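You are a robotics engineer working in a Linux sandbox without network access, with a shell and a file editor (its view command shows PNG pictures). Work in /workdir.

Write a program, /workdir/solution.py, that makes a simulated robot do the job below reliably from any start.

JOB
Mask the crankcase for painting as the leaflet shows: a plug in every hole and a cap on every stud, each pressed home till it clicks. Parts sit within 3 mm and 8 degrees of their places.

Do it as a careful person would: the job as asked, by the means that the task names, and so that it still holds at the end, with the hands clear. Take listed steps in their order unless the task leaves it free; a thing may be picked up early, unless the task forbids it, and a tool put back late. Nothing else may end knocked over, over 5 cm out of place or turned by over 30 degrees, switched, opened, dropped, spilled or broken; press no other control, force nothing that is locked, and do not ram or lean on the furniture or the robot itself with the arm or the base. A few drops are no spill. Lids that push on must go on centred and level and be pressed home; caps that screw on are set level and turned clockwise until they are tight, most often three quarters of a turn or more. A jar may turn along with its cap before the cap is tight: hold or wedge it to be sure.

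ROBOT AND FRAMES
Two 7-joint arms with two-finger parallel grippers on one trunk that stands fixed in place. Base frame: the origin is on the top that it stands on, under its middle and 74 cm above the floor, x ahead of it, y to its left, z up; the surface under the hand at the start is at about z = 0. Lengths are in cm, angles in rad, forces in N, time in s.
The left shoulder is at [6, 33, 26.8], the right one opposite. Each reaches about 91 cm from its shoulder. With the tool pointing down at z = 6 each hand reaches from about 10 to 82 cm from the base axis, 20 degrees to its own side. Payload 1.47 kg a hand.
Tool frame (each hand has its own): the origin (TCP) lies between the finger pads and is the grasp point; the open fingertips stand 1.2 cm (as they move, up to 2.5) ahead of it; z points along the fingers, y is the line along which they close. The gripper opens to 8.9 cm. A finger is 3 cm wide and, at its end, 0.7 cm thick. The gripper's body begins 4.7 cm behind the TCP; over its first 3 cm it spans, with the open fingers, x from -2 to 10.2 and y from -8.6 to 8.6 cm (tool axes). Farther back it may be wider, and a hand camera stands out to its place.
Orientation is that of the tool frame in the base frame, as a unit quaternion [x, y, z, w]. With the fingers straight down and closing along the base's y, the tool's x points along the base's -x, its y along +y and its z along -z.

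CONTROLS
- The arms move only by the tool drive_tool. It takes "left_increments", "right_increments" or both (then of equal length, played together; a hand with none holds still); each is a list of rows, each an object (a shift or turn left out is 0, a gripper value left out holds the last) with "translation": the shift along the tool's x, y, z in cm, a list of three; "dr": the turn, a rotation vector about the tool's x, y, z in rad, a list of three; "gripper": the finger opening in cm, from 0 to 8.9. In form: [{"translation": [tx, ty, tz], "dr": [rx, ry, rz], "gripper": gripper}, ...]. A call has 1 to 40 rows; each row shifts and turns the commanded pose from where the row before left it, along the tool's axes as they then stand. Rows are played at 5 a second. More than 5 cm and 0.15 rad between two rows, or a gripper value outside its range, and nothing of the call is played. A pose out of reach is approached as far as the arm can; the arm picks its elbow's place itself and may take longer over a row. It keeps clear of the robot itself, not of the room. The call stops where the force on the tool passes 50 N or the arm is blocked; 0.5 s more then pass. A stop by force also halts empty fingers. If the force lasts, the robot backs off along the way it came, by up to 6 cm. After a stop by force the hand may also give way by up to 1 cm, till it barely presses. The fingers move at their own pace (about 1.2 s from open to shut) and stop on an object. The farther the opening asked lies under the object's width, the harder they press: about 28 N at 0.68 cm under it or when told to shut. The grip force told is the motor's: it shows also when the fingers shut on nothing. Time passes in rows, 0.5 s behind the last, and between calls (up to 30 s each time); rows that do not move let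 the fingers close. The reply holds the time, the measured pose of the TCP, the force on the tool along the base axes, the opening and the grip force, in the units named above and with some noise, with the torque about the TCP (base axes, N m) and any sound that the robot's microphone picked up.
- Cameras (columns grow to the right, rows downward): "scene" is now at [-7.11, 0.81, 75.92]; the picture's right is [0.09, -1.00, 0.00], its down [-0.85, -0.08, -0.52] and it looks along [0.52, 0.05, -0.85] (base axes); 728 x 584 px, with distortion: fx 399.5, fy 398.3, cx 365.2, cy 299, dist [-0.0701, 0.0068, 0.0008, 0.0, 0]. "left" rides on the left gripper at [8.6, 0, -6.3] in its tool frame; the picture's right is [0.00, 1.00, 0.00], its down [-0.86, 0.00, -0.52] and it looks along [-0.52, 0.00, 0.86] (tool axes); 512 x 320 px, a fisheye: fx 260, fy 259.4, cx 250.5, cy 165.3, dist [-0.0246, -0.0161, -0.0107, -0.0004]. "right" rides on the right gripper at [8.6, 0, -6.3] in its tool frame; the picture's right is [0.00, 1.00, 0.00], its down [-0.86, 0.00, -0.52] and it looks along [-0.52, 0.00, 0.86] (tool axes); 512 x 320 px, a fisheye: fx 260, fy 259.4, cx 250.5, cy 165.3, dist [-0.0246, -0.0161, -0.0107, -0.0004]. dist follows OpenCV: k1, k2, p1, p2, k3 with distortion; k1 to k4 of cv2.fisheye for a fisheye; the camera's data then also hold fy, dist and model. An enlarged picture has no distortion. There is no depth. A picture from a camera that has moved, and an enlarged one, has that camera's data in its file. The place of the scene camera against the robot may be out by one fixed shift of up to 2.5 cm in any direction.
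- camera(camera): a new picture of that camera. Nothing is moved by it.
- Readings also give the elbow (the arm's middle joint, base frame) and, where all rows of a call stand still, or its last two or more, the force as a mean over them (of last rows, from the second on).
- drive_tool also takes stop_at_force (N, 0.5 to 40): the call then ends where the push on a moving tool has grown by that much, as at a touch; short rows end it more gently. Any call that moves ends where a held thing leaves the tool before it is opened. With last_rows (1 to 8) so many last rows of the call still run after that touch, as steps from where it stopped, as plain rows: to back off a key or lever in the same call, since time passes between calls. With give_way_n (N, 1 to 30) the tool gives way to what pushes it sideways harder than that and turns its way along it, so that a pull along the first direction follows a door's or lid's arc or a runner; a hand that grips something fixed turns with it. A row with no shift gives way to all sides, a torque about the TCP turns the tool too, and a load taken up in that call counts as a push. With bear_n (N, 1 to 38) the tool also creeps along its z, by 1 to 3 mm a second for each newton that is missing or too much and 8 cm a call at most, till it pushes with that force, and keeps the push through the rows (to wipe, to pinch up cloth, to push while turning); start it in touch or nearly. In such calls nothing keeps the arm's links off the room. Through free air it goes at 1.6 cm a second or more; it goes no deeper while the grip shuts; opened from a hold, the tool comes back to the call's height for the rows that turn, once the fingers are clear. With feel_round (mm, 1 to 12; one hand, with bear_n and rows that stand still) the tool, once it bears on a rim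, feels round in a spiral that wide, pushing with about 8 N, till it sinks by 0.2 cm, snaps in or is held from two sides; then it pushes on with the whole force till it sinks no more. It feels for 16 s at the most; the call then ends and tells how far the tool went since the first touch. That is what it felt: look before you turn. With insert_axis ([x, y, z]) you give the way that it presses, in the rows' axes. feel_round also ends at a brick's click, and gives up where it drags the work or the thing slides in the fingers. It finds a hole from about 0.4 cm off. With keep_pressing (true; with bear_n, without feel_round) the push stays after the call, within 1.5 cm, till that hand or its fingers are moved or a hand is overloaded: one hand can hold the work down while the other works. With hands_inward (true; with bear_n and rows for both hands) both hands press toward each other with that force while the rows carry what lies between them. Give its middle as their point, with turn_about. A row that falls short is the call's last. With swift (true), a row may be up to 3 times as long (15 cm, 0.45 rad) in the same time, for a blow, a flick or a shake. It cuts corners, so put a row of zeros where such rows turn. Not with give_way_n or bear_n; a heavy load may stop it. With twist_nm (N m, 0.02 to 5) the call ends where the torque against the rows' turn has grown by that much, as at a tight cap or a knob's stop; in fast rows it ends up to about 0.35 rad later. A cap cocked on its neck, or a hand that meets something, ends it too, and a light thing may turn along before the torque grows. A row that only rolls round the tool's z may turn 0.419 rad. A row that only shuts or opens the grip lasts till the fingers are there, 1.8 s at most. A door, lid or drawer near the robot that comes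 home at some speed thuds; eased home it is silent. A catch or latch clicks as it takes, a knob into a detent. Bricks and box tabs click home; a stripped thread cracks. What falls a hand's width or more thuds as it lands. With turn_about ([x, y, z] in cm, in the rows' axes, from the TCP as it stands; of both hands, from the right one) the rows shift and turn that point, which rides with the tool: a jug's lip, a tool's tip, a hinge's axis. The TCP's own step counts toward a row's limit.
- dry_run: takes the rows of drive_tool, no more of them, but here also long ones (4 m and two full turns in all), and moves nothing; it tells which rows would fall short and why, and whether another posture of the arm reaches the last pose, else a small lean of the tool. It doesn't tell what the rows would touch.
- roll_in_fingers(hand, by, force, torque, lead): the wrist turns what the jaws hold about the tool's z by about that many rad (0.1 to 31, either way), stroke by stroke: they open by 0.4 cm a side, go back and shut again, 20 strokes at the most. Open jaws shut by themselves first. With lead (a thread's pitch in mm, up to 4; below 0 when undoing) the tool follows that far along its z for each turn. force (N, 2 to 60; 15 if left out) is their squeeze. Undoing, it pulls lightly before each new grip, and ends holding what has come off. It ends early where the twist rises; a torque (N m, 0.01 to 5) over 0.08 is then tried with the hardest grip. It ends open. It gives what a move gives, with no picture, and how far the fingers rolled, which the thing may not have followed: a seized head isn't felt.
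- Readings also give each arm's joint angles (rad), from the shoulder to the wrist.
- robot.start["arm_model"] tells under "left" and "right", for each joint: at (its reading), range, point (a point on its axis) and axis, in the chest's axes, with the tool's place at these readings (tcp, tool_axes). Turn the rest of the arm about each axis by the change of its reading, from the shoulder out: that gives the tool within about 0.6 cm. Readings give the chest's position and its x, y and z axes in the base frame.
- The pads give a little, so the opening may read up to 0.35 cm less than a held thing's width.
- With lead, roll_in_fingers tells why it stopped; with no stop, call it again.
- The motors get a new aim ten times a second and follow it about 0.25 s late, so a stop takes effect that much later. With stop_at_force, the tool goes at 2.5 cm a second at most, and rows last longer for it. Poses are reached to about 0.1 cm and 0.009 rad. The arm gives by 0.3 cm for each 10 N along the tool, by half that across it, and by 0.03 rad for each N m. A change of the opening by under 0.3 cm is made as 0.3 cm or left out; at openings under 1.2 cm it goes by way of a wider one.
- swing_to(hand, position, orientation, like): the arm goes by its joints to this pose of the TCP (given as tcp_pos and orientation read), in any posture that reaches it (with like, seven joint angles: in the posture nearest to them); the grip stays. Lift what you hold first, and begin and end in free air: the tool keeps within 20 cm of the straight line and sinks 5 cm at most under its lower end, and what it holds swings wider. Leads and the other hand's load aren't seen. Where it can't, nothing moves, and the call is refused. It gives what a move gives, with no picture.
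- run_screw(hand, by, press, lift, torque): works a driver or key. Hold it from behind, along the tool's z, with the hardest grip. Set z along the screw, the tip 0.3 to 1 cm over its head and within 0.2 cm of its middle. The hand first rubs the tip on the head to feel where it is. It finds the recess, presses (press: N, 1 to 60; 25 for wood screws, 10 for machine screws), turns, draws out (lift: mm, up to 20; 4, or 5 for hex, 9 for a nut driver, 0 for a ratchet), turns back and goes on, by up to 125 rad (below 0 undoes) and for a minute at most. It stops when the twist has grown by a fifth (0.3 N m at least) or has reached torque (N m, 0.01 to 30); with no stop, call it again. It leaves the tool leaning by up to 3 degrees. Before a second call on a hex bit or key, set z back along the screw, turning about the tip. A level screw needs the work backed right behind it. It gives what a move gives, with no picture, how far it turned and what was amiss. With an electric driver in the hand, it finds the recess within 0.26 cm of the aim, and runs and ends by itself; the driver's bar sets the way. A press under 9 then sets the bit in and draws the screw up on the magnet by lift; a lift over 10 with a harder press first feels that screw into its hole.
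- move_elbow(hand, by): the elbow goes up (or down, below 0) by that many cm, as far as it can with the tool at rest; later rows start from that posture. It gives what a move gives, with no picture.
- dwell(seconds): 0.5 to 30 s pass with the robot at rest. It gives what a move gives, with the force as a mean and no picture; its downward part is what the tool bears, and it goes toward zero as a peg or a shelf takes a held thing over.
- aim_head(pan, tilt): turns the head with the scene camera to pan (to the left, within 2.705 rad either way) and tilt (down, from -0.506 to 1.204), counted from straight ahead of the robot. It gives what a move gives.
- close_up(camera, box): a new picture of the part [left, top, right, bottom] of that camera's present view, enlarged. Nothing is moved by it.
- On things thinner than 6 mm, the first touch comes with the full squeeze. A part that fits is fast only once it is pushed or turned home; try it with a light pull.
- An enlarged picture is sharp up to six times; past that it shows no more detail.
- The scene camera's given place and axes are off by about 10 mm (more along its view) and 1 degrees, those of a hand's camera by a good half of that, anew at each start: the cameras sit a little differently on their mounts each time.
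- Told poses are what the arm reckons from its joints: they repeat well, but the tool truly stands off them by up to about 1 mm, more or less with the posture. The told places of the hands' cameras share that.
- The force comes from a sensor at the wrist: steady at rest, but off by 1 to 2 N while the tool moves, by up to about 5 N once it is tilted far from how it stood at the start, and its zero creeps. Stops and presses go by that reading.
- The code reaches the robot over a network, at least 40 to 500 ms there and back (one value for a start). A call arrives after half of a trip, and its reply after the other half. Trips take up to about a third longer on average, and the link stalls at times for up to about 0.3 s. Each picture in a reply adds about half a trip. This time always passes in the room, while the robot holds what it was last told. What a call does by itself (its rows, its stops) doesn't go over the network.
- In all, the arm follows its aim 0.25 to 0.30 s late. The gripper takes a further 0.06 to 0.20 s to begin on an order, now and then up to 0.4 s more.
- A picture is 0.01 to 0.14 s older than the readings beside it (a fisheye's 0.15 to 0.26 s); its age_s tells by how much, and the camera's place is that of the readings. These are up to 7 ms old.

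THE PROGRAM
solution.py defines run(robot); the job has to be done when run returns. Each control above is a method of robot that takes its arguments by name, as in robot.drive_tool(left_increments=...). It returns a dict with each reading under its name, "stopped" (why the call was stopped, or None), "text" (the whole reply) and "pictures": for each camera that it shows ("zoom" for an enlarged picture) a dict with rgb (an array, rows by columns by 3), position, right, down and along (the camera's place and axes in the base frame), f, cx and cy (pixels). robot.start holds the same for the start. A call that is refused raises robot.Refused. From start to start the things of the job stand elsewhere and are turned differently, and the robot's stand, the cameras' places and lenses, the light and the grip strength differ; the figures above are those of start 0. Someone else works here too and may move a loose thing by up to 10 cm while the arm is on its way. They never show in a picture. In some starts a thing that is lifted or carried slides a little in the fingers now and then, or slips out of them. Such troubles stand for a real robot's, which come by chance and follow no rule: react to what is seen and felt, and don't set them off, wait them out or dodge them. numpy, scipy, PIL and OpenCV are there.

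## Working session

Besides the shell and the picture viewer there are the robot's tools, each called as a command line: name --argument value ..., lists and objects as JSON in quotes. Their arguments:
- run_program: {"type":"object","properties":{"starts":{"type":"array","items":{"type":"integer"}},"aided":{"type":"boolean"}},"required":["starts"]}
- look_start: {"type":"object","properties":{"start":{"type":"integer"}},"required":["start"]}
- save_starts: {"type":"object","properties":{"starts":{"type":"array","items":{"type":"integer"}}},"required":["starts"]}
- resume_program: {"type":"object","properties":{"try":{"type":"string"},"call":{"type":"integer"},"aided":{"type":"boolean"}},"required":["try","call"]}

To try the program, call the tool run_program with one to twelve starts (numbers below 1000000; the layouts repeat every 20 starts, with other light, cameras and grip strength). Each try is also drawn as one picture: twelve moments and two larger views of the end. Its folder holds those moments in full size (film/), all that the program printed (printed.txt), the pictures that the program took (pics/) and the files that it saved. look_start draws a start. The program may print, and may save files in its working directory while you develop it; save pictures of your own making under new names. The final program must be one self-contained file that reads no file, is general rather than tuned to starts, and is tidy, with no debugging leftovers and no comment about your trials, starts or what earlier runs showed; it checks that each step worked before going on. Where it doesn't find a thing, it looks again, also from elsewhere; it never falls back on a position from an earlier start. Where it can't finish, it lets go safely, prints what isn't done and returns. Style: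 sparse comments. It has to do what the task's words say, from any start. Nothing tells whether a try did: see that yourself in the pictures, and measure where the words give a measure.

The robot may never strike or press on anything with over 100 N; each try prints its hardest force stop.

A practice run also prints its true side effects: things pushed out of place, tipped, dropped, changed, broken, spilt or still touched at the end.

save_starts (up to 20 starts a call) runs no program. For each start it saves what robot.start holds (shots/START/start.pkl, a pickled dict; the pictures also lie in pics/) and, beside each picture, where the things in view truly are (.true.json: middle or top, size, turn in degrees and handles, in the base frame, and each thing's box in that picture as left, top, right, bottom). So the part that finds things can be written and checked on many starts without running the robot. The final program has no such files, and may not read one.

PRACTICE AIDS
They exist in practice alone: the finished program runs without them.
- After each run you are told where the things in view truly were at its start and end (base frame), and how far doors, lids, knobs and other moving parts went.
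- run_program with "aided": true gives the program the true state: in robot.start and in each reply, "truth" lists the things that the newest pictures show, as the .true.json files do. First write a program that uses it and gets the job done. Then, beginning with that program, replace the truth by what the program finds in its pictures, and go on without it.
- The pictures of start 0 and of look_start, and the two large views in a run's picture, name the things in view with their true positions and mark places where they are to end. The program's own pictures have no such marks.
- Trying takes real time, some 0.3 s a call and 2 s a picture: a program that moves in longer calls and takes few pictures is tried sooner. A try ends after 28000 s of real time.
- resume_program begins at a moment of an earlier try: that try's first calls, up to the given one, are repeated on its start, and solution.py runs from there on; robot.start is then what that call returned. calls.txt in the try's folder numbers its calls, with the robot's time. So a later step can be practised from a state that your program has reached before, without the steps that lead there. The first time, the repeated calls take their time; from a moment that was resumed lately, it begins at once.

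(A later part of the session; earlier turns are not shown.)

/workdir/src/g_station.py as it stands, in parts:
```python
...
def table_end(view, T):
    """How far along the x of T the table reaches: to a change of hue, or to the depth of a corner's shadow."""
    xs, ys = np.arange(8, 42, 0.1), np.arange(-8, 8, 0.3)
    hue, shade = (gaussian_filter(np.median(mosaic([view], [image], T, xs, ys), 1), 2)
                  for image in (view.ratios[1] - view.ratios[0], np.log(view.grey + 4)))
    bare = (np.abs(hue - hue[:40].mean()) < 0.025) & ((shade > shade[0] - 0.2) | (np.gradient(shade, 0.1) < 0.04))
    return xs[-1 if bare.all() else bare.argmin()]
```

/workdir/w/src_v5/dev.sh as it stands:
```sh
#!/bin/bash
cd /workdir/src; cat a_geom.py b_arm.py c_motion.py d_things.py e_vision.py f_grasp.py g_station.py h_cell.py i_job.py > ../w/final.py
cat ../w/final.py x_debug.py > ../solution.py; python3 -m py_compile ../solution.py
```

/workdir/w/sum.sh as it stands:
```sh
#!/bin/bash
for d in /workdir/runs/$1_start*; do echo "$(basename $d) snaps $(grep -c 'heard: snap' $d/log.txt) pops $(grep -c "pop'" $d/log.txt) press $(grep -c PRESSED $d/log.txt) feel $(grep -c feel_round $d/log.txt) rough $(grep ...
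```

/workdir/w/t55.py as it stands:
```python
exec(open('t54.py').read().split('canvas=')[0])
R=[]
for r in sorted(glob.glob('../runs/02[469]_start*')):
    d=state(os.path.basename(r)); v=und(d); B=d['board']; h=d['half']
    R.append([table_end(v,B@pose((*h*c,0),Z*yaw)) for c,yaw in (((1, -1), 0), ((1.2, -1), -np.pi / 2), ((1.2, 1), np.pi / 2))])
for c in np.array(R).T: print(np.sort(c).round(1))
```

```bash
cd /workdir/w; sed -i 's/hue\[:40\].mean()) < 0.025)/hue[:40].mean()) < 0.022)/' ../src/g_station.py; ../src/dev.sh; python3 t55.py | cut -c1-40,150-; python3 fin.py 030; diff src_v5/h_cell.py ../src/h_cell.py; ls ../resume.txt ../hook.py
```

```text
[18.  18.6 21.  21.2 21.2 21.2 21.3 21.38 21.8 21.8 21.9 21.9 21.9 21.9]
[41.1 41.9 41.9 41.9 41.9 41.9 41.9 41.99 41.9 41.9 41.9 41.9 41.9 41.9]
[24.7 24.7 24.7 24.8 24.8 24.8 24.8 24.8  25.  25.  25.  25.1 25.1 25.5]
6,9c6,9
< def walls(far, right=-47, left=47):
<     """The bounds that the arms keep within."""
<     return [box(np.eye(4), low, high) for low, high in (((far, -200, 0), (300, 200, 200)),
<             ((-100, -300, 0), (200, min(right, -47), 200)), ((-100, max(left, 47), 0), (200, 300, 200)))]
---
> def walls(far, right=-47, left=47, above=0):
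>     """The bounds that the arms keep within, from that height up."""
>     return [box(np.eye(4), (*low, above), (*high, 200)) for low, high in (
>         ((far, -200), (300, 200)), ((-100, -300), (200, min(right, -47))), ((-100, max(left, 47)), (200, 300)))]
74,75c74
<         x, y = self.board[:2, 3]
<         self.bounds = walls(x + self.half[0] + 18, y - self.half[1] - 22, y + self.half[1] + 22) + [stand]
---
>         self.bounds = self.find_walls() + [stand]
79a79,87
> 
>     def find_walls(self):
>         """The bounds where the bare table ends; only near the table may the hands come close to them."""
>         ends = []
>         for corner, yaw in (((1, -1), 0), ((1.2, -1), -np.pi / 2), ((1.2, 1), np.pi / 2)):
>             T = self.board @ pose((*self.half * corner, 0), Z * yaw)
>             ends.append(apply(T, X * max(table_end(self.overview(apply(T, 25 * X), 50), T), 21)))
>         ends, inward = np.array([ends[0][0], ends[1][1], ends[2][1]]), np.array([-1, 1, -1])
>         return walls(*ends + 0.4 * inward) + walls(*ends + 3.3 * inward, above=22)ls: cannot access '../resume.txt': No such file or directory
ls: cannot access '../hook.py': No such file or directory
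```

View /workdir/w/m.png

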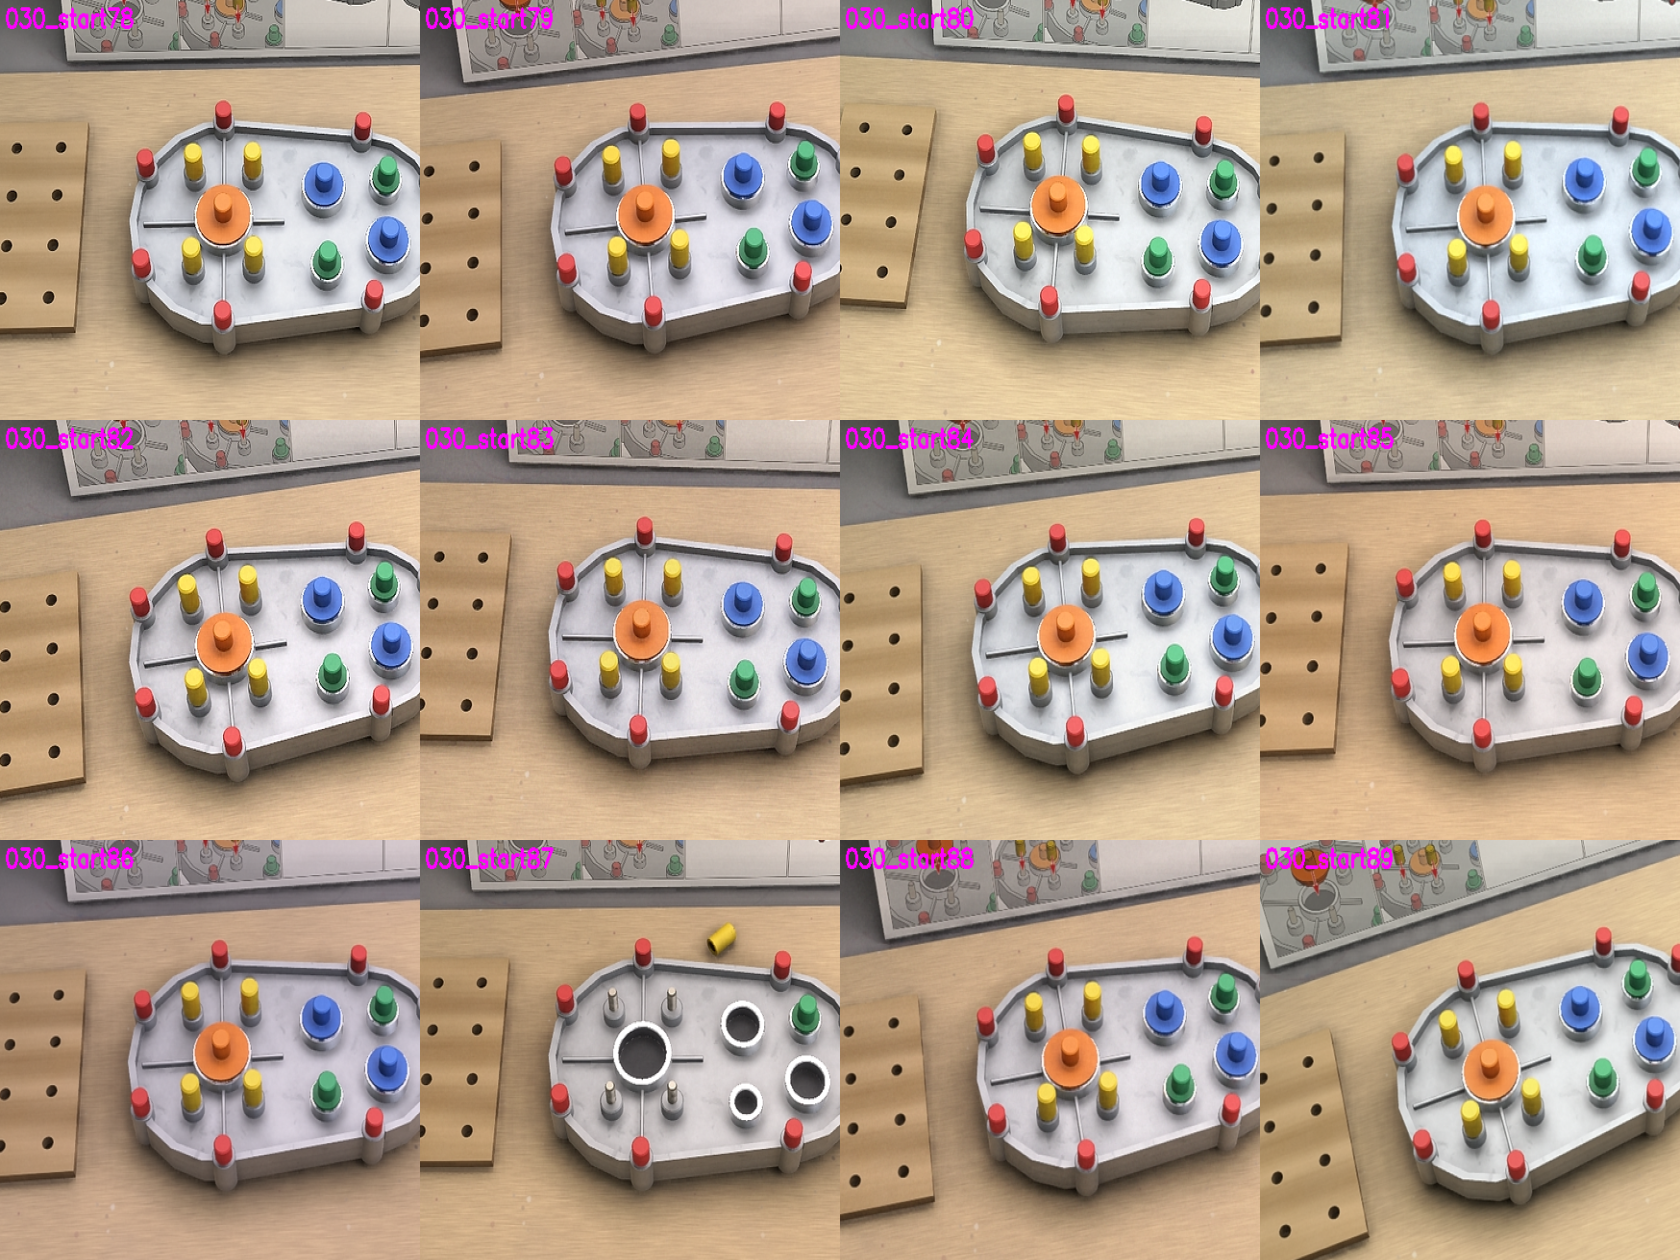

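save_starts --starts '[87]'

```text
shots/87: start.pkl, pics/000_scene.true.json, pics/000_right.true.json, pics/000_left.true.json
```

run_program --starts '[87,90,91,92,93,94,95,96,97,98,99,100]'

```text
start 87: the program ran to its end; ended at 1452 s after 1032 calls; force stops 0; side effects: none; picture: runs/032_start87/film.png
truly, at the start (base frame, cm): small plug middle [34.3, 29.4, 1.9], turned 8.0 degrees; small plug middle [43.5, 3.4, 1.9], turned -105.0 degrees; small plug middle [46.8, 24.9, 1.9], turned 79.0 degrees; small plug middle [43.3, 18.5, 1.9], turned 75.0 degrees; small plug middle [26.9, 27.7, 1.9], turned -137.0 degrees; small plug middle [40.1, 14.8, 1.9], turned 27.0 degrees; small plug middle [36.8, 25.7, 1.9], turned 178.0 degrees; small plug middle [46.9, 3.7, 1.9], turned -26.0 degrees; medium plug middle [46.1, 30.3, 2.6], turned -94.0 degrees; medium plug middle [28.7, 36.5, 1.1], turned 23.0 degrees; large plug middle [36.3, -19.0, 2.6], turned 154.0 degrees; large plug middle [32.0, -32.5, 2.6], turned 65.0 degrees; wide plug middle [47.3, -35.2, 2.6], turned -150.0 degrees; stud cap middle [44.0, -3.5, 2.0], turned 130.0 degrees; stud cap middle [35.4, -42.4, 0.8], turned -87.0 degrees; stud cap middle [38.6, -23.9, 2.0], turned 151.0 degrees
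truly, at the end (base frame, cm): small plug middle [24.9, 3.6, 5.2], turned 66.0 degrees; small plug middle [35.5, -14.4, 5.2], turned -18.0 degrees; small plug middle [26.1, -8.6, 5.2], turned -1.0 degrees; small plug middle [28.7, 10.3, 5.2], turned 30.0 degrees; small plug middle [39.1, -8.6, 5.2], turned 101.0 degrees; small plug middle [36.4, 10.3, 5.2], turned 156.0 degrees; small plug middle [40.3, 3.6, 5.2], turned 89.0 degrees; small plug middle [29.6, -14.4, 5.2], turned -24.0 degrees; medium plug middle [28.8, -5.0, 5.3], turned -155.0 degrees; medium plug middle [35.2, -10.4, 5.3], turned 102.0 degrees; large plug middle [34.8, -5.0, 5.3], turned 169.0 degrees; large plug middle [30.4, -10.2, 5.3], turned 110.0 degrees; wide plug middle [32.6, 3.6, 5.3], turned -90.0 degrees; stud cap middle [29.0, 1.1, 6.1], turned -54.0 degrees; stud cap middle [36.2, 1.1, 6.1], turned -44.0 degrees; stud cap middle [36.2, 6.2, 6.1], turned -38.0 degrees
Trying again: stopped (left hand): the held thing left the tool; the commanded pose is now the measured one
Every plug and cap is home.

start 90: the program ran to its end; ended at 1296 s after 969 calls; force stops 0; side effects: none; picture: runs/032_start90/film.png
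truly, at the start (base frame, cm): small plug middle [36.9, 36.2, 0.7], turned 95.0 degrees; small plug middle [28.5, 14.3, 1.9], turned 32.0 degrees; small plug middle [29.1, 31.2, 1.9], turned -46.0 degrees; small plug middle [32.0, 18.5, 2.6], turned -90.0 degrees; small plug middle [50.0, 31.5, 0.7], turned -45.0 degrees; small plug middle [43.5, 12.5, 1.9], turned -108.0 degrees; small plug middle [39.4, 28.9, 1.9], turned -76.0 degrees; small plug middle [35.0, 14.5, 1.9], turned 126.0 degrees; medium plug middle [33.2, 27.2, 2.6], turned 93.0 degrees; medium plug middle [45.0, 24.1, 2.6], turned 147.0 degrees; large plug middle [45.6, 1.0, 2.6], turned 103.0 degrees; large plug middle [34.0, -42.6, 1.4], turned -111.0 degrees; wide plug middle [26.4, -36.7, 2.6], turned -110.0 degrees; stud cap middle [26.6, -20.6, 2.0], turned -15.0 degrees; stud cap middle [36.2, -30.9, 2.0], turned -168.0 degrees; stud cap middle [43.8, 7.3, 2.0], turned 159.0 degrees
truly, at the end (base frame, cm): small plug middle [26.1, -8.6, 5.2], turned 160.0 degrees; small plug middle [35.5, -14.4, 5.2], turned -75.0 degrees; small plug middle [24.8, 3.6, 5.2], turned 11.0 degrees; small plug middle [40.2, 3.6, 5.2], turned -107.0 degrees; small plug middle [39.1, -8.6, 5.2], turned 168.0 degrees; small plug middle [28.7, 10.3, 5.2], turned 92.0 degrees; small plug middle [36.4, 10.3, 5.2], turned 155.0 degrees; small plug middle [29.6, -14.4, 5.2], turned -4.0 degrees; medium plug middle [35.2, -10.4, 5.3], turned 34.0 degrees; medium plug middle [28.8, -5.0, 5.3], turned 102.0 degrees; large plug middle [34.8, -5.0, 5.3], turned 103.0 degrees; large plug middle [30.4, -10.2, 5.3], turned -36.0 degrees; wide plug middle [32.5, 3.6, 5.3], turned -65.0 degrees; stud cap middle [36.1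, 6.2, 6.1], turned -92.0 degrees; stud cap middle [36.2, 1.1, 6.1], turned -75.0 degrees; stud cap middle [28.9, 6.2, 6.1], turned 108.0 degrees
Trying again: stopped (left hand): the held thing left the tool; the commanded pose is now the measured one
Every plug and cap is home.

start 91: the program ran to its end; ended at 1526 s after 1044 calls; force stops 0; side effects: none; picture: runs/032_start91/film.png
truly, at the start (base frame, cm): small plug middle [29.0, 29.1, 1.9], turned -179.0 degrees; small plug middle [26.6, 15.2, 1.9], turned 153.0 degrees; small plug middle [44.9, 21.6, 1.9], turned 147.0 degrees; small plug middle [30.7, 14.0, 1.9], turned -134.0 degrees; small plug middle [40.0, 26.7, 1.9], turned -170.0 degrees; small plug middle [36.0, 18.5, 2.6], turned -90.0 degrees; small plug middle [46.1, 32.8, 1.9], turned -160.0 degrees; small plug middle [46.8, 18.0, 1.9], turned -97.0 degrees; medium plug middle [41.0, 33.4, 2.6], turned -72.0 degrees; medium plug middle [33.3, 30.1, 2.6], turned 12.0 degrees; large plug middle [45.0, -4.4, 2.6], turned 66.0 degrees; large plug middle [34.4, -40.2, 1.4], turned 63.0 degrees; wide plug middle [42.3, -37.7, 2.6], turned -57.0 degrees; stud cap middle [41.9, -20.4, 2.0], turned -72.0 degrees; stud cap middle [30.6, -25.0, 2.0], turned -31.0 degrees; stud cap middle [45.1, 1.4, 2.0], turned 51.0 degrees
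truly, at the end (base frame, cm): small plug middle [39.1, -8.6, 5.2], turned -93.0 degrees; small plug middle [29.6, -14.4, 5.2], turned -6.0 degrees; small plug middle [28.7, 10.3, 5.2], turned 27.0 degrees; small plug middle [35.5, -14.4, 5.2], turned -20.0 degrees; small plug middle [24.9, 3.6, 5.2], turned 18.0 degrees; small plug middle [40.3, 3.6, 5.2], turned -117.0 degrees; small plug middle [26.1, -8.6, 5.2], turned -4.0 degrees; small plug middle [36.4, 10.3, 5.2], turned 176.0 degrees; medium plug middle [35.2, -10.4, 5.3], turned -132.0 degrees; medium plug middle [28.8, -5.0, 5.3], turned -37.0 degrees; large plug middle [34.8, -5.0, 5.3], turned 66.0 degrees; large plug middle [30.4, -10.2, 5.3], turned 123.0 degrees; wide plug middle [32.6, 3.6, 5.3], turned 3.0 degrees; stud cap middle [36.2, 6.1, 6.1], turned -45.0 degrees; stud cap middle [36.2, 1.1, 6.1], turned 17.0 degrees; stud cap middle [29.0, 6.1, 6.1], turned 23.0 degrees
Trying again: the fingers did not get the small plug
Every plug and cap is home.

start 92: the program ran to its end; ended at 1737 s after 1011 calls; force stops 0; side effects: none; picture: runs/032_start92/film.png
truly, at the start (base frame, cm): small plug middle [28.4, 30.8, 1.9], turned 33.0 degrees; small plug middle [31.8, 19.7, 1.9], turned 43.0 degrees; small plug middle [32.0, 27.5, 2.6], turned -90.0 degrees; small plug middle [36.1, 19.2, 1.9], turned -19.0 degrees; small plug middle [30.7, 40.1, 1.3], turned 118.0 degrees; small plug middle [44.0, 18.9, 1.9], turned -106.0 degrees; small plug middle [46.6, 26.1, 1.9], turned 86.0 degrees; small plug middle [43.1, 22.9, 1.9], turned -99.0 degrees; medium plug middle [44.3, 33.6, 2.6], turned 115.0 degrees; medium plug middle [34.1, 35.5, 2.6], turned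 109.0 degrees; large plug middle [31.4, -15.7, 2.6], turned 5.0 degrees; large plug middle [28.4, -35.7, 1.4], turned 128.0 degrees; wide plug middle [37.0, -23.4, 2.6], turned 71.0 degrees; stud cap middle [43.2, -18.7, 2.0], turned -145.0 degrees; stud cap middle [26.3, -24.0, 2.0], turned -127.0 degrees; stud cap middle [45.9, 11.4, 2.0], turned -92.0 degrees
truly, at the end (base frame, cm): small plug middle [24.9, 8.6, 5.2], turned 86.0 degrees; small plug middle [35.5, -9.4, 5.2], turned -43.0 degrees; small plug middle [26.1, -3.6, 5.2], turned -136.0 degrees; small plug middle [29.6, -9.4, 5.2], turned -28.0 degrees; small plug middle [39.1, -3.6, 5.2], turned -59.0 degrees; small plug middle [28.7, 15.3, 5.2], turned 11.0 degrees; small plug middle [40.3, 8.6, 5.2], turned 117.0 degrees; small plug middle [36.4, 15.3, 5.2], turned -138.0 degrees; medium plug middle [28.8, 0.0, 5.3], turned 55.0 degrees; medium plug middle [35.2, -5.4, 5.3], turned 49.0 degrees; large plug middle [34.8, 0.0, 5.3], turned 20.0 degrees; large plug middle [30.4, -5.2, 5.3], turned 158.0 degrees; wide plug middle [32.6, 8.6, 5.3], turned 116.0 degrees; stud cap middle [29.0, 6.1, 6.1], turned 106.0 degrees; stud cap middle [36.2, 11.2, 6.1], turned -39.0 degrees; stud cap middle [29.0, 11.2, 6.1], turned 46.0 degrees
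Trying again: stopped (left hand): the held thing left the tool; the commanded pose is now the measured one
Every plug and cap is home.

start 93: the program ran to its end; ended at 1478 s after 982 calls; force stops 0; side effects: none; picture: runs/032_start93/film.png
truly, at the start (base frame, cm): small plug middle [48.4, 25.4, 1.9], turned -133.0 degrees; small plug middle [36.5, 8.9, 1.9], turned -81.0 degrees; small plug middle [48.4, 20.6, 1.9], turned 180.0 degrees; small plug middle [40.5, 9.9, 1.9], turned 24.0 degrees; small plug middle [32.8, 21.1, 1.9], turned 90.0 degrees; small plug middle [50.4, -6.1, 1.9], turned -126.0 degrees; small plug middle [56.2, 28.3, 0.7], turned 171.0 degrees; small plug middle [49.8, 10.4, 1.9], turned -101.0 degrees; medium plug middle [40.7, 21.7, 2.6], turned 116.0 degrees; medium plug middle [31.5, 28.0, 2.6], turned 130.0 degrees; large plug middle [33.5, -27.5, 2.6], turned -90.0 degrees; large plug middle [30.9, -38.9, 2.6], turned 163.0 degrees; wide plug middle [39.3, -38.1, 2.6], turned -137.0 degrees; stud cap middle [44.8, -26.0, 2.0], turned -27.0 degrees; stud cap middle [49.2, -33.8, 2.0], turned -119.0 degrees; stud cap middle [35.7, -22.8, 2.0], turned 178.0 degrees
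truly, at the end (base frame, cm): small plug middle [44.1, -13.6, 5.2], turned 80.0 degrees; small plug middle [41.4, 5.3, 5.2], turned 153.0 degrees; small plug middle [29.9, -1.4, 5.2], turned 86.0 degrees; small plug middle [34.7, -19.4, 5.2], turned -48.0 degrees; small plug middle [45.3, -1.4, 5.2], turned 116.0 degrees; small plug middle [33.7, 5.3, 5.2], turned -138.0 degrees; small plug middle [31.1, -13.6, 5.2], turned -172.0 degrees; small plug middle [40.6, -19.4, 5.2], turned -90.0 degrees; medium plug middle [33.8, -10.0, 5.3], turned 70.0 degrees; medium plug middle [40.2, -15.4, 5.3], turned 70.0 degrees; large plug middle [39.8, -10.0, 5.3], turned -60.0 degrees; large plug middle [35.4, -15.2, 5.3], turned -166.0 degrees; wide plug middle [37.6, -1.4, 5.3], turned -77.0 degrees; stud cap middle [41.2, 1.1, 6.1], turned 90.0 degrees; stud cap middle [34.0, -3.9, 6.1], turned 119.0 degrees; stud cap middle [33.9, 1.1, 6.1], turned 94.0 degrees
Trying again: the small plug has been moved
Every plug and cap is home.

start 94: the program ran to its end; ended at 1848 s after 1114 calls; force stops 0; side effects: none; picture: runs/032_start94/film.png
truly, at the start (base frame, cm): small plug middle [51.8, 26.7, 1.9], turned 47.0 degrees; small plug middle [50.4, 14.9, 1.9], turned -175.0 degrees; small plug middle [47.0, 25.6, 1.9], turned -119.0 degrees; small plug middle [48.5, -0.6, 1.9], turned -120.0 degrees; small plug middle [33.1, 22.1, 1.9], turned 134.0 degrees; small plug middle [51.3, 4.4, 1.9], turned -116.0 degrees; small plug middle [39.9, 27.9, 1.9], turned -74.0 degrees; small plug middle [47.4, 9.6, 1.9], turned -118.0 degrees; medium plug middle [38.9, 20.8, 2.6], turned 56.0 degrees; medium plug middle [46.7, 32.3, 1.1], turned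 173.0 degrees; large plug middle [44.4, -25.6, 2.6], turned 1.0 degrees; large plug middle [49.3, -36.5, 2.6], turned -112.0 degrees; wide plug middle [36.1, -39.1, 2.6], turned -67.0 degrees; stud cap middle [51.1, -13.9, 2.0], turned 44.0 degrees; stud cap middle [38.9, -48.1, 0.8], turned 155.0 degrees; stud cap middle [48.4, -6.3, 2.0], turned -101.0 degrees
truly, at the end (base frame, cm): small plug middle [45.3, -1.4, 5.2], turned 122.0 degrees; small plug middle [40.5, -19.4, 5.2], turned -69.0 degrees; small plug middle [29.9, -1.4, 5.2], turned 65.0 degrees; small plug middle [41.4, 5.3, 5.2], turned 174.0 degrees; small plug middle [34.6, -19.4, 5.2], turned -3.0 degrees; small plug middle [33.7, 5.3, 5.2], turned -38.0 degrees; small plug middle [44.1, -13.6, 5.2], turned -53.0 degrees; small plug middle [31.1, -13.6, 5.2], turned -90.0 degrees; medium plug middle [33.8, -10.0, 5.3], turned 11.0 degrees; medium plug middle [40.2, -15.4, 5.3], turned -20.0 degrees; large plug middle [35.4, -15.2, 5.3], turned 15.0 degrees; large plug middle [39.8, -10.0, 5.3], turned -82.0 degrees; wide plug middle [37.6, -1.4, 5.3], turned -7.0 degrees; stud cap middle [41.2, 1.1, 6.1], turned 119.0 degrees; stud cap middle [41.2, -3.9, 6.1], turned -47.0 degrees; stud cap middle [34.0, 1.1, 6.1], turned 148.0 degrees
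Trying again: the small plug has been moved
Trying again: the fingers did not get the small plug
Trying again: stopped (left hand): the held thing left the tool; the commanded pose is now the measured one
Every plug and cap is home.

start 95: the program ran to its end; ended at 1419 s after 933 calls; force stops 0; side effects: none; picture: runs/032_start95/film.png
truly, at the start (base frame, cm): small plug middle [28.0, 22.5, 2.6], turned -90.0 degrees; small plug middle [28.0, 18.5, 2.6], turned -90.0 degrees; small plug middle [38.3, 33.9, 1.9], turned -105.0 degrees; small plug middle [45.3, 9.2, 1.9], turned -68.0 degrees; small plug middle [39.4, 26.7, 1.9], turned -123.0 degrees; small plug middle [45.7, 4.9, 1.9], turned -16.0 degrees; small plug middle [52.3, 21.6, 0.7], turned -29.0 degrees; small plug middle [38.5, 14.8, 1.9], turned 33.0 degrees; medium plug middle [47.1, 32.0, 2.6], turned 13.0 degrees; medium plug middle [33.1, 32.6, 2.6], turned -36.0 degrees; large plug middle [39.6, -20.8, 2.6], turned -111.0 degrees; large plug middle [30.6, -35.8, 2.6], turned 34.0 degrees; wide plug middle [42.6, -37.3, 2.6], turned -177.0 degrees; stud cap middle [26.4, -18.3, 1.9], turned -121.0 degrees; stud cap middle [27.6, -27.8, 1.9], turned -121.0 degrees; stud cap middle [44.9, -11.9, 1.9], turned -106.0 degrees
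truly, at the end (base frame, cm): small plug middle [26.1, -8.6, 5.2], turned -117.0 degrees; small plug middle [40.3, 3.6, 5.2], turned -104.0 degrees; small plug middle [39.1, -8.6, 5.2], turned -96.0 degrees; small plug middle [29.6, -14.4, 5.2], turned -26.0 degrees; small plug middle [24.9, 3.6, 5.2], turned 87.0 degrees; small plug middle [35.5, -14.4, 5.2], turned -16.0 degrees; small plug middle [28.7, 10.2, 5.2], turned 27.0 degrees; small plug middle [36.4, 10.3, 5.2], turned 174.0 degrees; medium plug middle [35.2, -10.4, 5.3], turned -43.0 degrees; medium plug middle [28.8, -5.0, 5.3], turned -29.0 degrees; large plug middle [34.8, -5.0, 5.3], turned -81.0 degrees; large plug middle [30.4, -10.2, 5.3], turned 109.0 degrees; wide plug middle [32.6, 3.6, 5.3], turned -117.0 degrees; stud cap middle [29.0, 1.1, 6.1], turned -59.0 degrees; stud cap middle [36.2, 1.1, 6.1], turned -41.0 degrees; stud cap middle [29.0, 6.1, 6.1], turned 103.0 degrees
Every plug and cap is home.

start 96: the program ran to its end; ended at 1416 s after 959 calls; force stops 0; side effects: none; picture: runs/032_start96/film.png
truly, at the start (base frame, cm): small plug middle [35.1, 36.0, 0.7], turned 92.0 degrees; small plug middle [44.1, -7.0, 1.9], turned -95.0 degrees; small plug middle [36.4, 26.5, 1.9], turned 12.0 degrees; small plug middle [43.5, 17.4, 1.9], turned -143.0 degrees; small plug middle [40.8, 29.9, 1.9], turned 66.0 degrees; small plug middle [46.7, 8.1, 1.9], turned 26.0 degrees; small plug middle [44.9, 25.0, 1.9], turned 19.0 degrees; small plug middle [39.5, 14.3, 1.9], turned -97.0 degrees; medium plug middle [29.4, 31.3, 2.6], turned -124.0 degrees; medium plug middle [44.5, 29.0, 2.6], turned 55.0 degrees; large plug middle [28.5, -22.5, 2.6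], turned -90.0 degrees; large plug middle [36.8, -41.2, 1.4], turned -18.0 degrees; wide plug middle [29.4, -39.1, 2.2], turned 67.0 degrees; stud cap middle [46.6, 1.7, 2.0], turned -110.0 degrees; stud cap middle [42.5, -40.9, 0.8], turned -77.0 degrees; stud cap middle [33.0, -19.9, 2.0], turned 22.0 degrees
truly, at the end (base frame, cm): small plug middle [26.0, -8.6, 5.2], turned -173.0 degrees; small plug middle [28.7, 10.3, 5.2], turned 91.0 degrees; small plug middle [40.2, 3.6, 5.2], turned 116.0 degrees; small plug middle [36.4, 10.3, 5.2], turned 16.0 degrees; small plug middle [39.0, -8.6, 5.2], turned -34.0 degrees; small plug middle [35.5, -14.4, 5.2], turned -24.0 degrees; small plug middle [24.8, 3.6, 5.2], turned 86.0 degrees; small plug middle [29.6, -14.4, 5.2], turned 20.0 degrees; medium plug middle [35.1, -10.4, 5.3], turned 176.0 degrees; medium plug middle [28.7, -5.0, 5.3], turned -4.0 degrees; large plug middle [30.3, -10.2, 5.3], turned -45.0 degrees; large plug middle [34.7, -5.0, 5.3], turned 28.0 degrees; wide plug middle [32.5, 3.6, 5.3], turned 176.0 degrees; stud cap middle [28.9, 6.1, 6.1], turned 81.0 degrees; stud cap middle [36.1, 1.1, 6.1], turned -42.0 degrees; stud cap middle [28.9, 1.1, 6.1], turned 134.0 degrees
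Trying again: the fingers did not get the small plug
Every plug and cap is home.

start 97: the program ran to its end; ended at 1546 s after 975 calls; force stops 0; side effects: none; picture: runs/032_start97/film.png
truly, at the start (base frame, cm): small plug middle [39.2, 26.0, 1.9], turned -73.0 degrees; small plug middle [38.1, 15.2, 1.9], turned -153.0 degrees; small plug middle [28.3, 27.3, 1.9], turned -112.0 degrees; small plug middle [46.7, -7.1, 1.9], turned -111.0 degrees; small plug middle [28.6, 32.5, 1.9], turned 66.0 degrees; small plug middle [46.1, 1.7, 1.9], turned -42.0 degrees; small plug middle [32.6, 32.6, 1.9], turned -115.0 degrees; small plug middle [45.8, 15.3, 1.9], turned -69.0 degrees; medium plug middle [50.1, 24.4, 1.1], turned 68.0 degrees; medium plug middle [39.3, 33.2, 2.6], turned 79.0 degrees; large plug middle [41.2, -21.6, 2.6], turned 121.0 degrees; large plug middle [33.3, -33.9, 2.6], turned -122.0 degrees; wide plug middle [44.3, -39.7, 2.0], turned -172.0 degrees; stud cap middle [46.0, -14.7, 2.0], turned -119.0 degrees; stud cap middle [39.6, -34.5, 2.0], turned -129.0 degrees; stud cap middle [46.5, -23.3, 2.0], turned -177.0 degrees
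truly, at the end (base frame, cm): small plug middle [40.2, 3.6, 5.2], turned -47.0 degrees; small plug middle [29.6, -14.4, 5.2], turned -6.0 degrees; small plug middle [26.1, -8.6, 5.2], turned -1.0 degrees; small plug middle [28.7, 10.3, 5.2], turned 4.0 degrees; small plug middle [39.1, -8.6, 5.2], turned -178.0 degrees; small plug middle [35.5, -14.4, 5.2], turned -48.0 degrees; small plug middle [24.8, 3.6, 5.2], turned 88.0 degrees; small plug middle [36.4, 10.3, 5.2], turned 33.0 degrees; medium plug middle [35.2, -10.4, 5.3], turned -86.0 degrees; medium plug middle [28.8, -5.0, 5.3], turned 19.0 degrees; large plug middle [30.4, -10.2, 5.3], turned 136.0 degrees; large plug middle [34.8, -5.0, 5.3], turned -77.0 degrees; wide plug middle [32.5, 3.6, 5.3], turned -80.0 degrees; stud cap middle [28.9, 1.1, 6.1], turned -45.0 degrees; stud cap middle [36.2, 1.1, 6.1], turned -40.0 degrees; stud cap middle [28.9, 6.1, 6.1], turned 147.0 degrees
Every plug and cap is home.

start 98: the program ran to its end; ended at 1282 s after 928 calls; force stops 0; side effects: none; picture: runs/032_start98/film.png
truly, at the start (base frame, cm): small plug middle [26.5, 31.2, 1.9], turned -148.0 degrees; small plug middle [42.1, 14.4, 1.9], turned 174.0 degrees; small plug middle [31.6, 33.7, 1.9], turned 12.0 degrees; small plug middle [32.0, 18.5, 2.6], turned -90.0 degrees; small plug middle [36.3, 34.9, 1.2], turned 102.0 degrees; small plug middle [43.2, 1.2, 1.9], turned -4.0 degrees; small plug middle [28.0, 27.0, 1.9], turned 164.0 degrees; small plug middle [45.8, 7.3, 1.9], turned -70.0 degrees; medium plug middle [45.9, 21.8, 2.6], turned -157.0 degrees; medium plug middle [43.4, 27.6, 2.6], turned -19.0 degrees; large plug middle [36.2, -18.8, 2.6],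 turned 103.0 degrees; large plug middle [30.8, -37.0, 2.6], turned -80.0 degrees; wide plug middle [30.0, -27.9, 2.6], turned 89.0 degrees; stud cap middle [43.5, -10.1, 2.0], turned 123.0 degrees; stud cap middle [43.1, -39.1, 1.4], turned -90.0 degrees; stud cap middle [46.8, -11.8, 2.0], turned -85.0 degrees
truly, at the end (base frame, cm): small plug middle [39.0, -8.6, 5.2], turned -95.0 degrees; small plug middle [35.5, -14.4, 5.2], turned -48.0 degrees; small plug middle [24.9, 3.6, 5.2], turned 63.0 degrees; small plug middle [40.3, 3.6, 5.2], turned -101.0 degrees; small plug middle [26.0, -8.6, 5.2], turned -85.0 degrees; small plug middle [29.6, -14.4, 5.2], turned -25.0 degrees; small plug middle [28.7, 10.3, 5.2], turned 28.0 degrees; small plug middle [36.4, 10.3, 5.2], turned 101.0 degrees; medium plug middle [28.7, -5.0, 5.3], turned 158.0 degrees; medium plug middle [35.1, -10.4, 5.3], turned -65.0 degrees; large plug middle [34.7, -5.0, 5.3], turned 118.0 degrees; large plug middle [30.3, -10.2, 5.3], turned -4.0 degrees; wide plug middle [32.6, 3.6, 5.3], turned 164.0 degrees; stud cap middle [28.9, 6.1, 6.1], turned 118.0 degrees; stud cap middle [28.9, 1.1, 6.1], turned -52.0 degrees; stud cap middle [36.2, 6.1, 6.1], turned -76.0 degrees
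Every plug and cap is home.

start 99: the program ran to its end; ended at 1341 s after 955 calls; force stops 0; side effects: none; picture: runs/032_start99/film.png
truly, at the start (base frame, cm): small plug middle [46.3, 21.4, 1.9], turned -23.0 degrees; small plug middle [48.7, 13.8, 1.9], turned -52.0 degrees; small plug middle [38.5, 24.1, 1.9], turned -23.0 degrees; small plug middle [36.1, 9.7, 1.9], turned -7.0 degrees; small plug middle [45.1, 28.4, 1.9], turned -167.0 degrees; small plug middle [51.8, 1.7, 1.9], turned -51.0 degrees; small plug middle [34.6, 25.0, 1.9], turned -100.0 degrees; small plug middle [51.5, -5.7, 1.9], turned -160.0 degrees; medium plug middle [40.6, 28.0, 2.6], turned 178.0 degrees; medium plug middle [50.3, 20.6, 2.6], turned 149.0 degrees; large plug middle [33.5, -27.5, 2.6], turned -90.0 degrees; large plug middle [43.7, -36.5, 2.6], turned -92.0 degrees; wide plug middle [47.7, -30.0, 2.6], turned -22.0 degrees; stud cap middle [45.3, -23.1, 1.9], turned -137.0 degrees; stud cap middle [34.2, -40.0, 1.9], turned -105.0 degrees; stud cap middle [51.4, -9.7, 1.9], turned -142.0 degrees
truly, at the end (base frame, cm): small plug middle [34.6, -19.3, 5.2], turned -24.0 degrees; small plug middle [29.8, -1.4, 5.2], turned 66.0 degrees; small plug middle [45.2, -1.4, 5.2], turned 94.0 degrees; small plug middle [40.5, -19.3, 5.2], turned -20.0 degrees; small plug middle [31.0, -13.6, 5.2], turned -89.0 degrees; small plug middle [41.4, 5.3, 5.2], turned 177.0 degrees; small plug middle [44.0, -13.6, 5.2], turned -115.0 degrees; small plug middle [33.7, 5.3, 5.2], turned 108.0 degrees; medium plug middle [40.2, -15.4, 5.3], turned 118.0 degrees; medium plug middle [33.7, -10.0, 5.3], turned 104.0 degrees; large plug middle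 [35.4, -15.2, 5.3], turned -60.0 degrees; large plug middle [39.7, -10.0, 5.3], turned -48.0 degrees; wide plug middle [37.5, -1.4, 5.3], turned 23.0 degrees; stud cap middle [33.9, -3.9, 6.1], turned 152.0 degrees; stud cap middle [41.1, 1.2, 6.1], turned 104.0 degrees; stud cap middle [33.9, 1.2, 6.1], turned 94.0 degrees
Every plug and cap is home.

start 100: the program ran to its end; ended at 1428 s after 912 calls; force stops 0; side effects: none; picture: runs/032_start100/film.png
truly, at the start (base frame, cm): small plug middle [50.5, 29.2, 1.9], turned -125.0 degrees; small plug middle [40.6, 19.2, 1.9], turned 118.0 degrees; small plug middle [43.2, 38.2, 1.9], turned -157.0 degrees; small plug middle [37.0, 23.5, 2.6], turned -90.0 degrees; small plug middle [46.2, 31.9, 1.9], turned -145.0 degrees; small plug middle [50.3, 16.7, 1.9], turned -66.0 degrees; small plug middle [49.9, 38.6, 1.9], turned -172.0 degrees; small plug middle [48.6, 10.5, 1.9], turned 145.0 degrees; medium plug middle [41.2, 32.7, 2.6], turned 59.0 degrees; medium plug middle [33.2, 38.5, 2.6], turned 61.0 degrees; large plug middle [35.4, -14.2, 2.6], turned -80.0 degrees; large plug middle [31.5, -20.9, 2.6], turned -46.0 degrees; wide plug middle [39.3, -34.5, 2.1], turned 37.0 degrees; stud cap middle [50.3, -7.3, 1.9], turned -113.0 degrees; stud cap middle [42.6, -26.2, 1.9], turned 166.0 degrees; stud cap middle [48.9, 5.0, 1.9], turned 128.0 degrees
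truly, at the end (base frame, cm): small plug middle [33.7, 15.3, 5.2], turned 4.0 degrees; small plug middle [41.4, 15.3, 5.2], turned 176.0 degrees; small plug middle [44.0, -3.6, 5.2], turned -94.0 degrees; small plug middle [45.2, 8.6, 5.2], turned -102.0 degrees; small plug middle [31.0, -3.6, 5.2], turned -163.0 degrees; small plug middle [34.6, -9.4, 5.2], turned -3.0 degrees; small plug middle [29.8, 8.6, 5.2], turned 63.0 degrees; small plug middle [40.5, -9.4, 5.2], turned -18.0 degrees; medium plug middle [33.7, 0.0, 5.3], turned 14.0 degrees; medium plug middle [40.2, -5.4, 5.3], turned 1.0 degrees; large plug middle [39.7, 0.0, 5.3], turned -80.0 degrees; large plug middle [35.4, -5.2, 5.3], turned -32.0 degrees; wide plug middle [37.5, 8.6, 5.3], turned 131.0 degrees; stud cap middle [33.9, 6.1, 6.1], turned 108.0 degrees; stud cap middle [41.2, 6.1, 6.1], turned -58.0 degrees; stud cap middle [33.9, 11.1, 6.1], turned -177.0 degrees
Every plug and cap is home.
```

```bash
cd /workdir; ls; ls runs | tail -30; ./w/sum.sh 032 2>&1 | tail -40; grep WALL runs/032_*/log.txt | head -40
```

```text
__pycache__
pics
runs
shots
solution.py
src
start0
w
029_start72
029_start73
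029_start74
029_start75
029_start76
029_start77
030_start78
030_start79
030_start80
030_start81
030_start82
030_start83
030_start84
030_start85
030_start86
030_start87
030_start88
030_start89
032_start100
032_start87
032_start90
032_start91
032_start92
032_start93
032_start94
032_start95
032_start96
032_start97
032_start98
032_start99
032_start100 snaps 17 pops 0 press 0 feel 0 rough 0 slide 0 missing 0
032_start87 snaps 17 pops 0 press 0 feel 0 rough 2 slide 2 missing 0
[513 367] fill_one TROUBLE stopped (left hand): the held thing left the tool; the commanded pose is now the me
032_start90 snaps 17 pops 0 press 0 feel 0 rough 0 slide 0 missing 0
[493 342] fill_one TROUBLE stopped (left hand): the held thing left the tool; the commanded pose is now the me
032_start91 snaps 17 pops 0 press 0 feel 0 rough 0 slide 0 missing 0
[412 307] fill_one TROUBLE the fingers did not get the small plug
032_start92 snaps 17 pops 0 press 0 feel 0 rough 2 slide 2 missing 0
[278 224] fill_one TROUBLE stopped (left hand): the held thing left the tool; the commanded pose is now the me
032_start93 snaps 17 pops 0 press 1 feel 4 rough 0 slide 0 missing 0
[101 80] fill_one TROUBLE the small plug has been moved
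032_start94 snaps 17 pops 0 press 0 feel 0 rough 0 slide 0 missing 0
[166 134] fill_one TROUBLE the small plug has been moved
[290 225] fill_one TROUBLE the fingers did not get the small plug
[708 575] fill_one TROUBLE stopped (left hand): the held thing left the tool; the commanded pose is now the me
032_start95 snaps 17 pops 0 press 0 feel 1 rough 0 slide 0 missing 0
032_start96 snaps 17 pops 0 press 0 feel 1 rough 0 slide 0 missing 0
[205 154] fill_one TROUBLE the fingers did not get the small plug
032_start97 snaps 17 pops 0 press 0 feel 0 rough 0 slide 0 missing 0
032_start98 snaps 17 pops 0 press 0 feel 1 rough 0 slide 0 missing 0
032_start99 snaps 17 pops 0 press 0 feel 0 rough 0 slide 0 missing 0
runs/032_start100/log.txt:[43 36] WALL 21.8
runs/032_start100/log.txt:[44 37] WALL 41.9
runs/032_start100/log.txt:[45 37] WALL 24.9
runs/032_start87/log.txt:[42 35] WALL 22.0
runs/032_start87/log.txt:[43 35] WALL 41.9
runs/032_start87/log.txt:[44 36] WALL 25.0
runs/032_start90/log.txt:[41 35] WALL 21.9
runs/032_start90/log.txt:[42 36] WALL 41.9
runs/032_start90/log.txt:[43 37] WALL 25.0
runs/032_start91/log.txt:[44 37] WALL 22.1
runs/032_start91/log.txt:[45 38] WALL 41.9
runs/032_start91/log.txt:[46 38] WALL 25.1
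runs/032_start92/log.txt:[41 34] WALL 21.7
runs/032_start92/log.txt:[42 35] WALL 41.9
runs/032_start92/log.txt:[43 36] WALL 24.9
runs/032_start93/log.txt:[45 37] WALL 21.7
runs/032_start93/log.txt:[46 38] WALL 41.9
runs/032_start93/log.txt:[47 38] WALL 24.9
runs/032_start94/log.txt:[42 36] WALL 21.7
runs/032_start94/log.txt:[43 37] WALL 41.9
runs/032_start94/log.txt:[44 38] WALL 25.0
runs/032_start95/log.txt:[45 36] WALL 21.7
runs/032_start95/log.txt:[46 37] WALL 41.9
runs/032_start95/log.txt:[47 37] WALL 25.0
runs/032_start96/log.txt:[42 36] WALL 22.0
runs/032_start96/log.txt:[43 37] WALL 41.9
runs/032_start96/log.txt:[44 38] WALL 25.0
runs/032_start97/log.txt:[44 36] WALL 21.9
runs/032_start97/log.txt:[45 37] WALL 41.9
runs/032_start97/log.txt:[46 37] WALL 25.0
runs/032_start98/log.txt:[41 34] WALL 21.7
runs/032_start98/log.txt:[42 35] WALL 41.9
runs/032_start98/log.txt:[43 36] WALL 24.8
runs/032_start99/log.txt:[41 34] WALL 22.2
runs/032_start99/log.txt:[42 35] WALL 41.9
runs/032_start99/log.txt:[43 36] WALL 25.0
```

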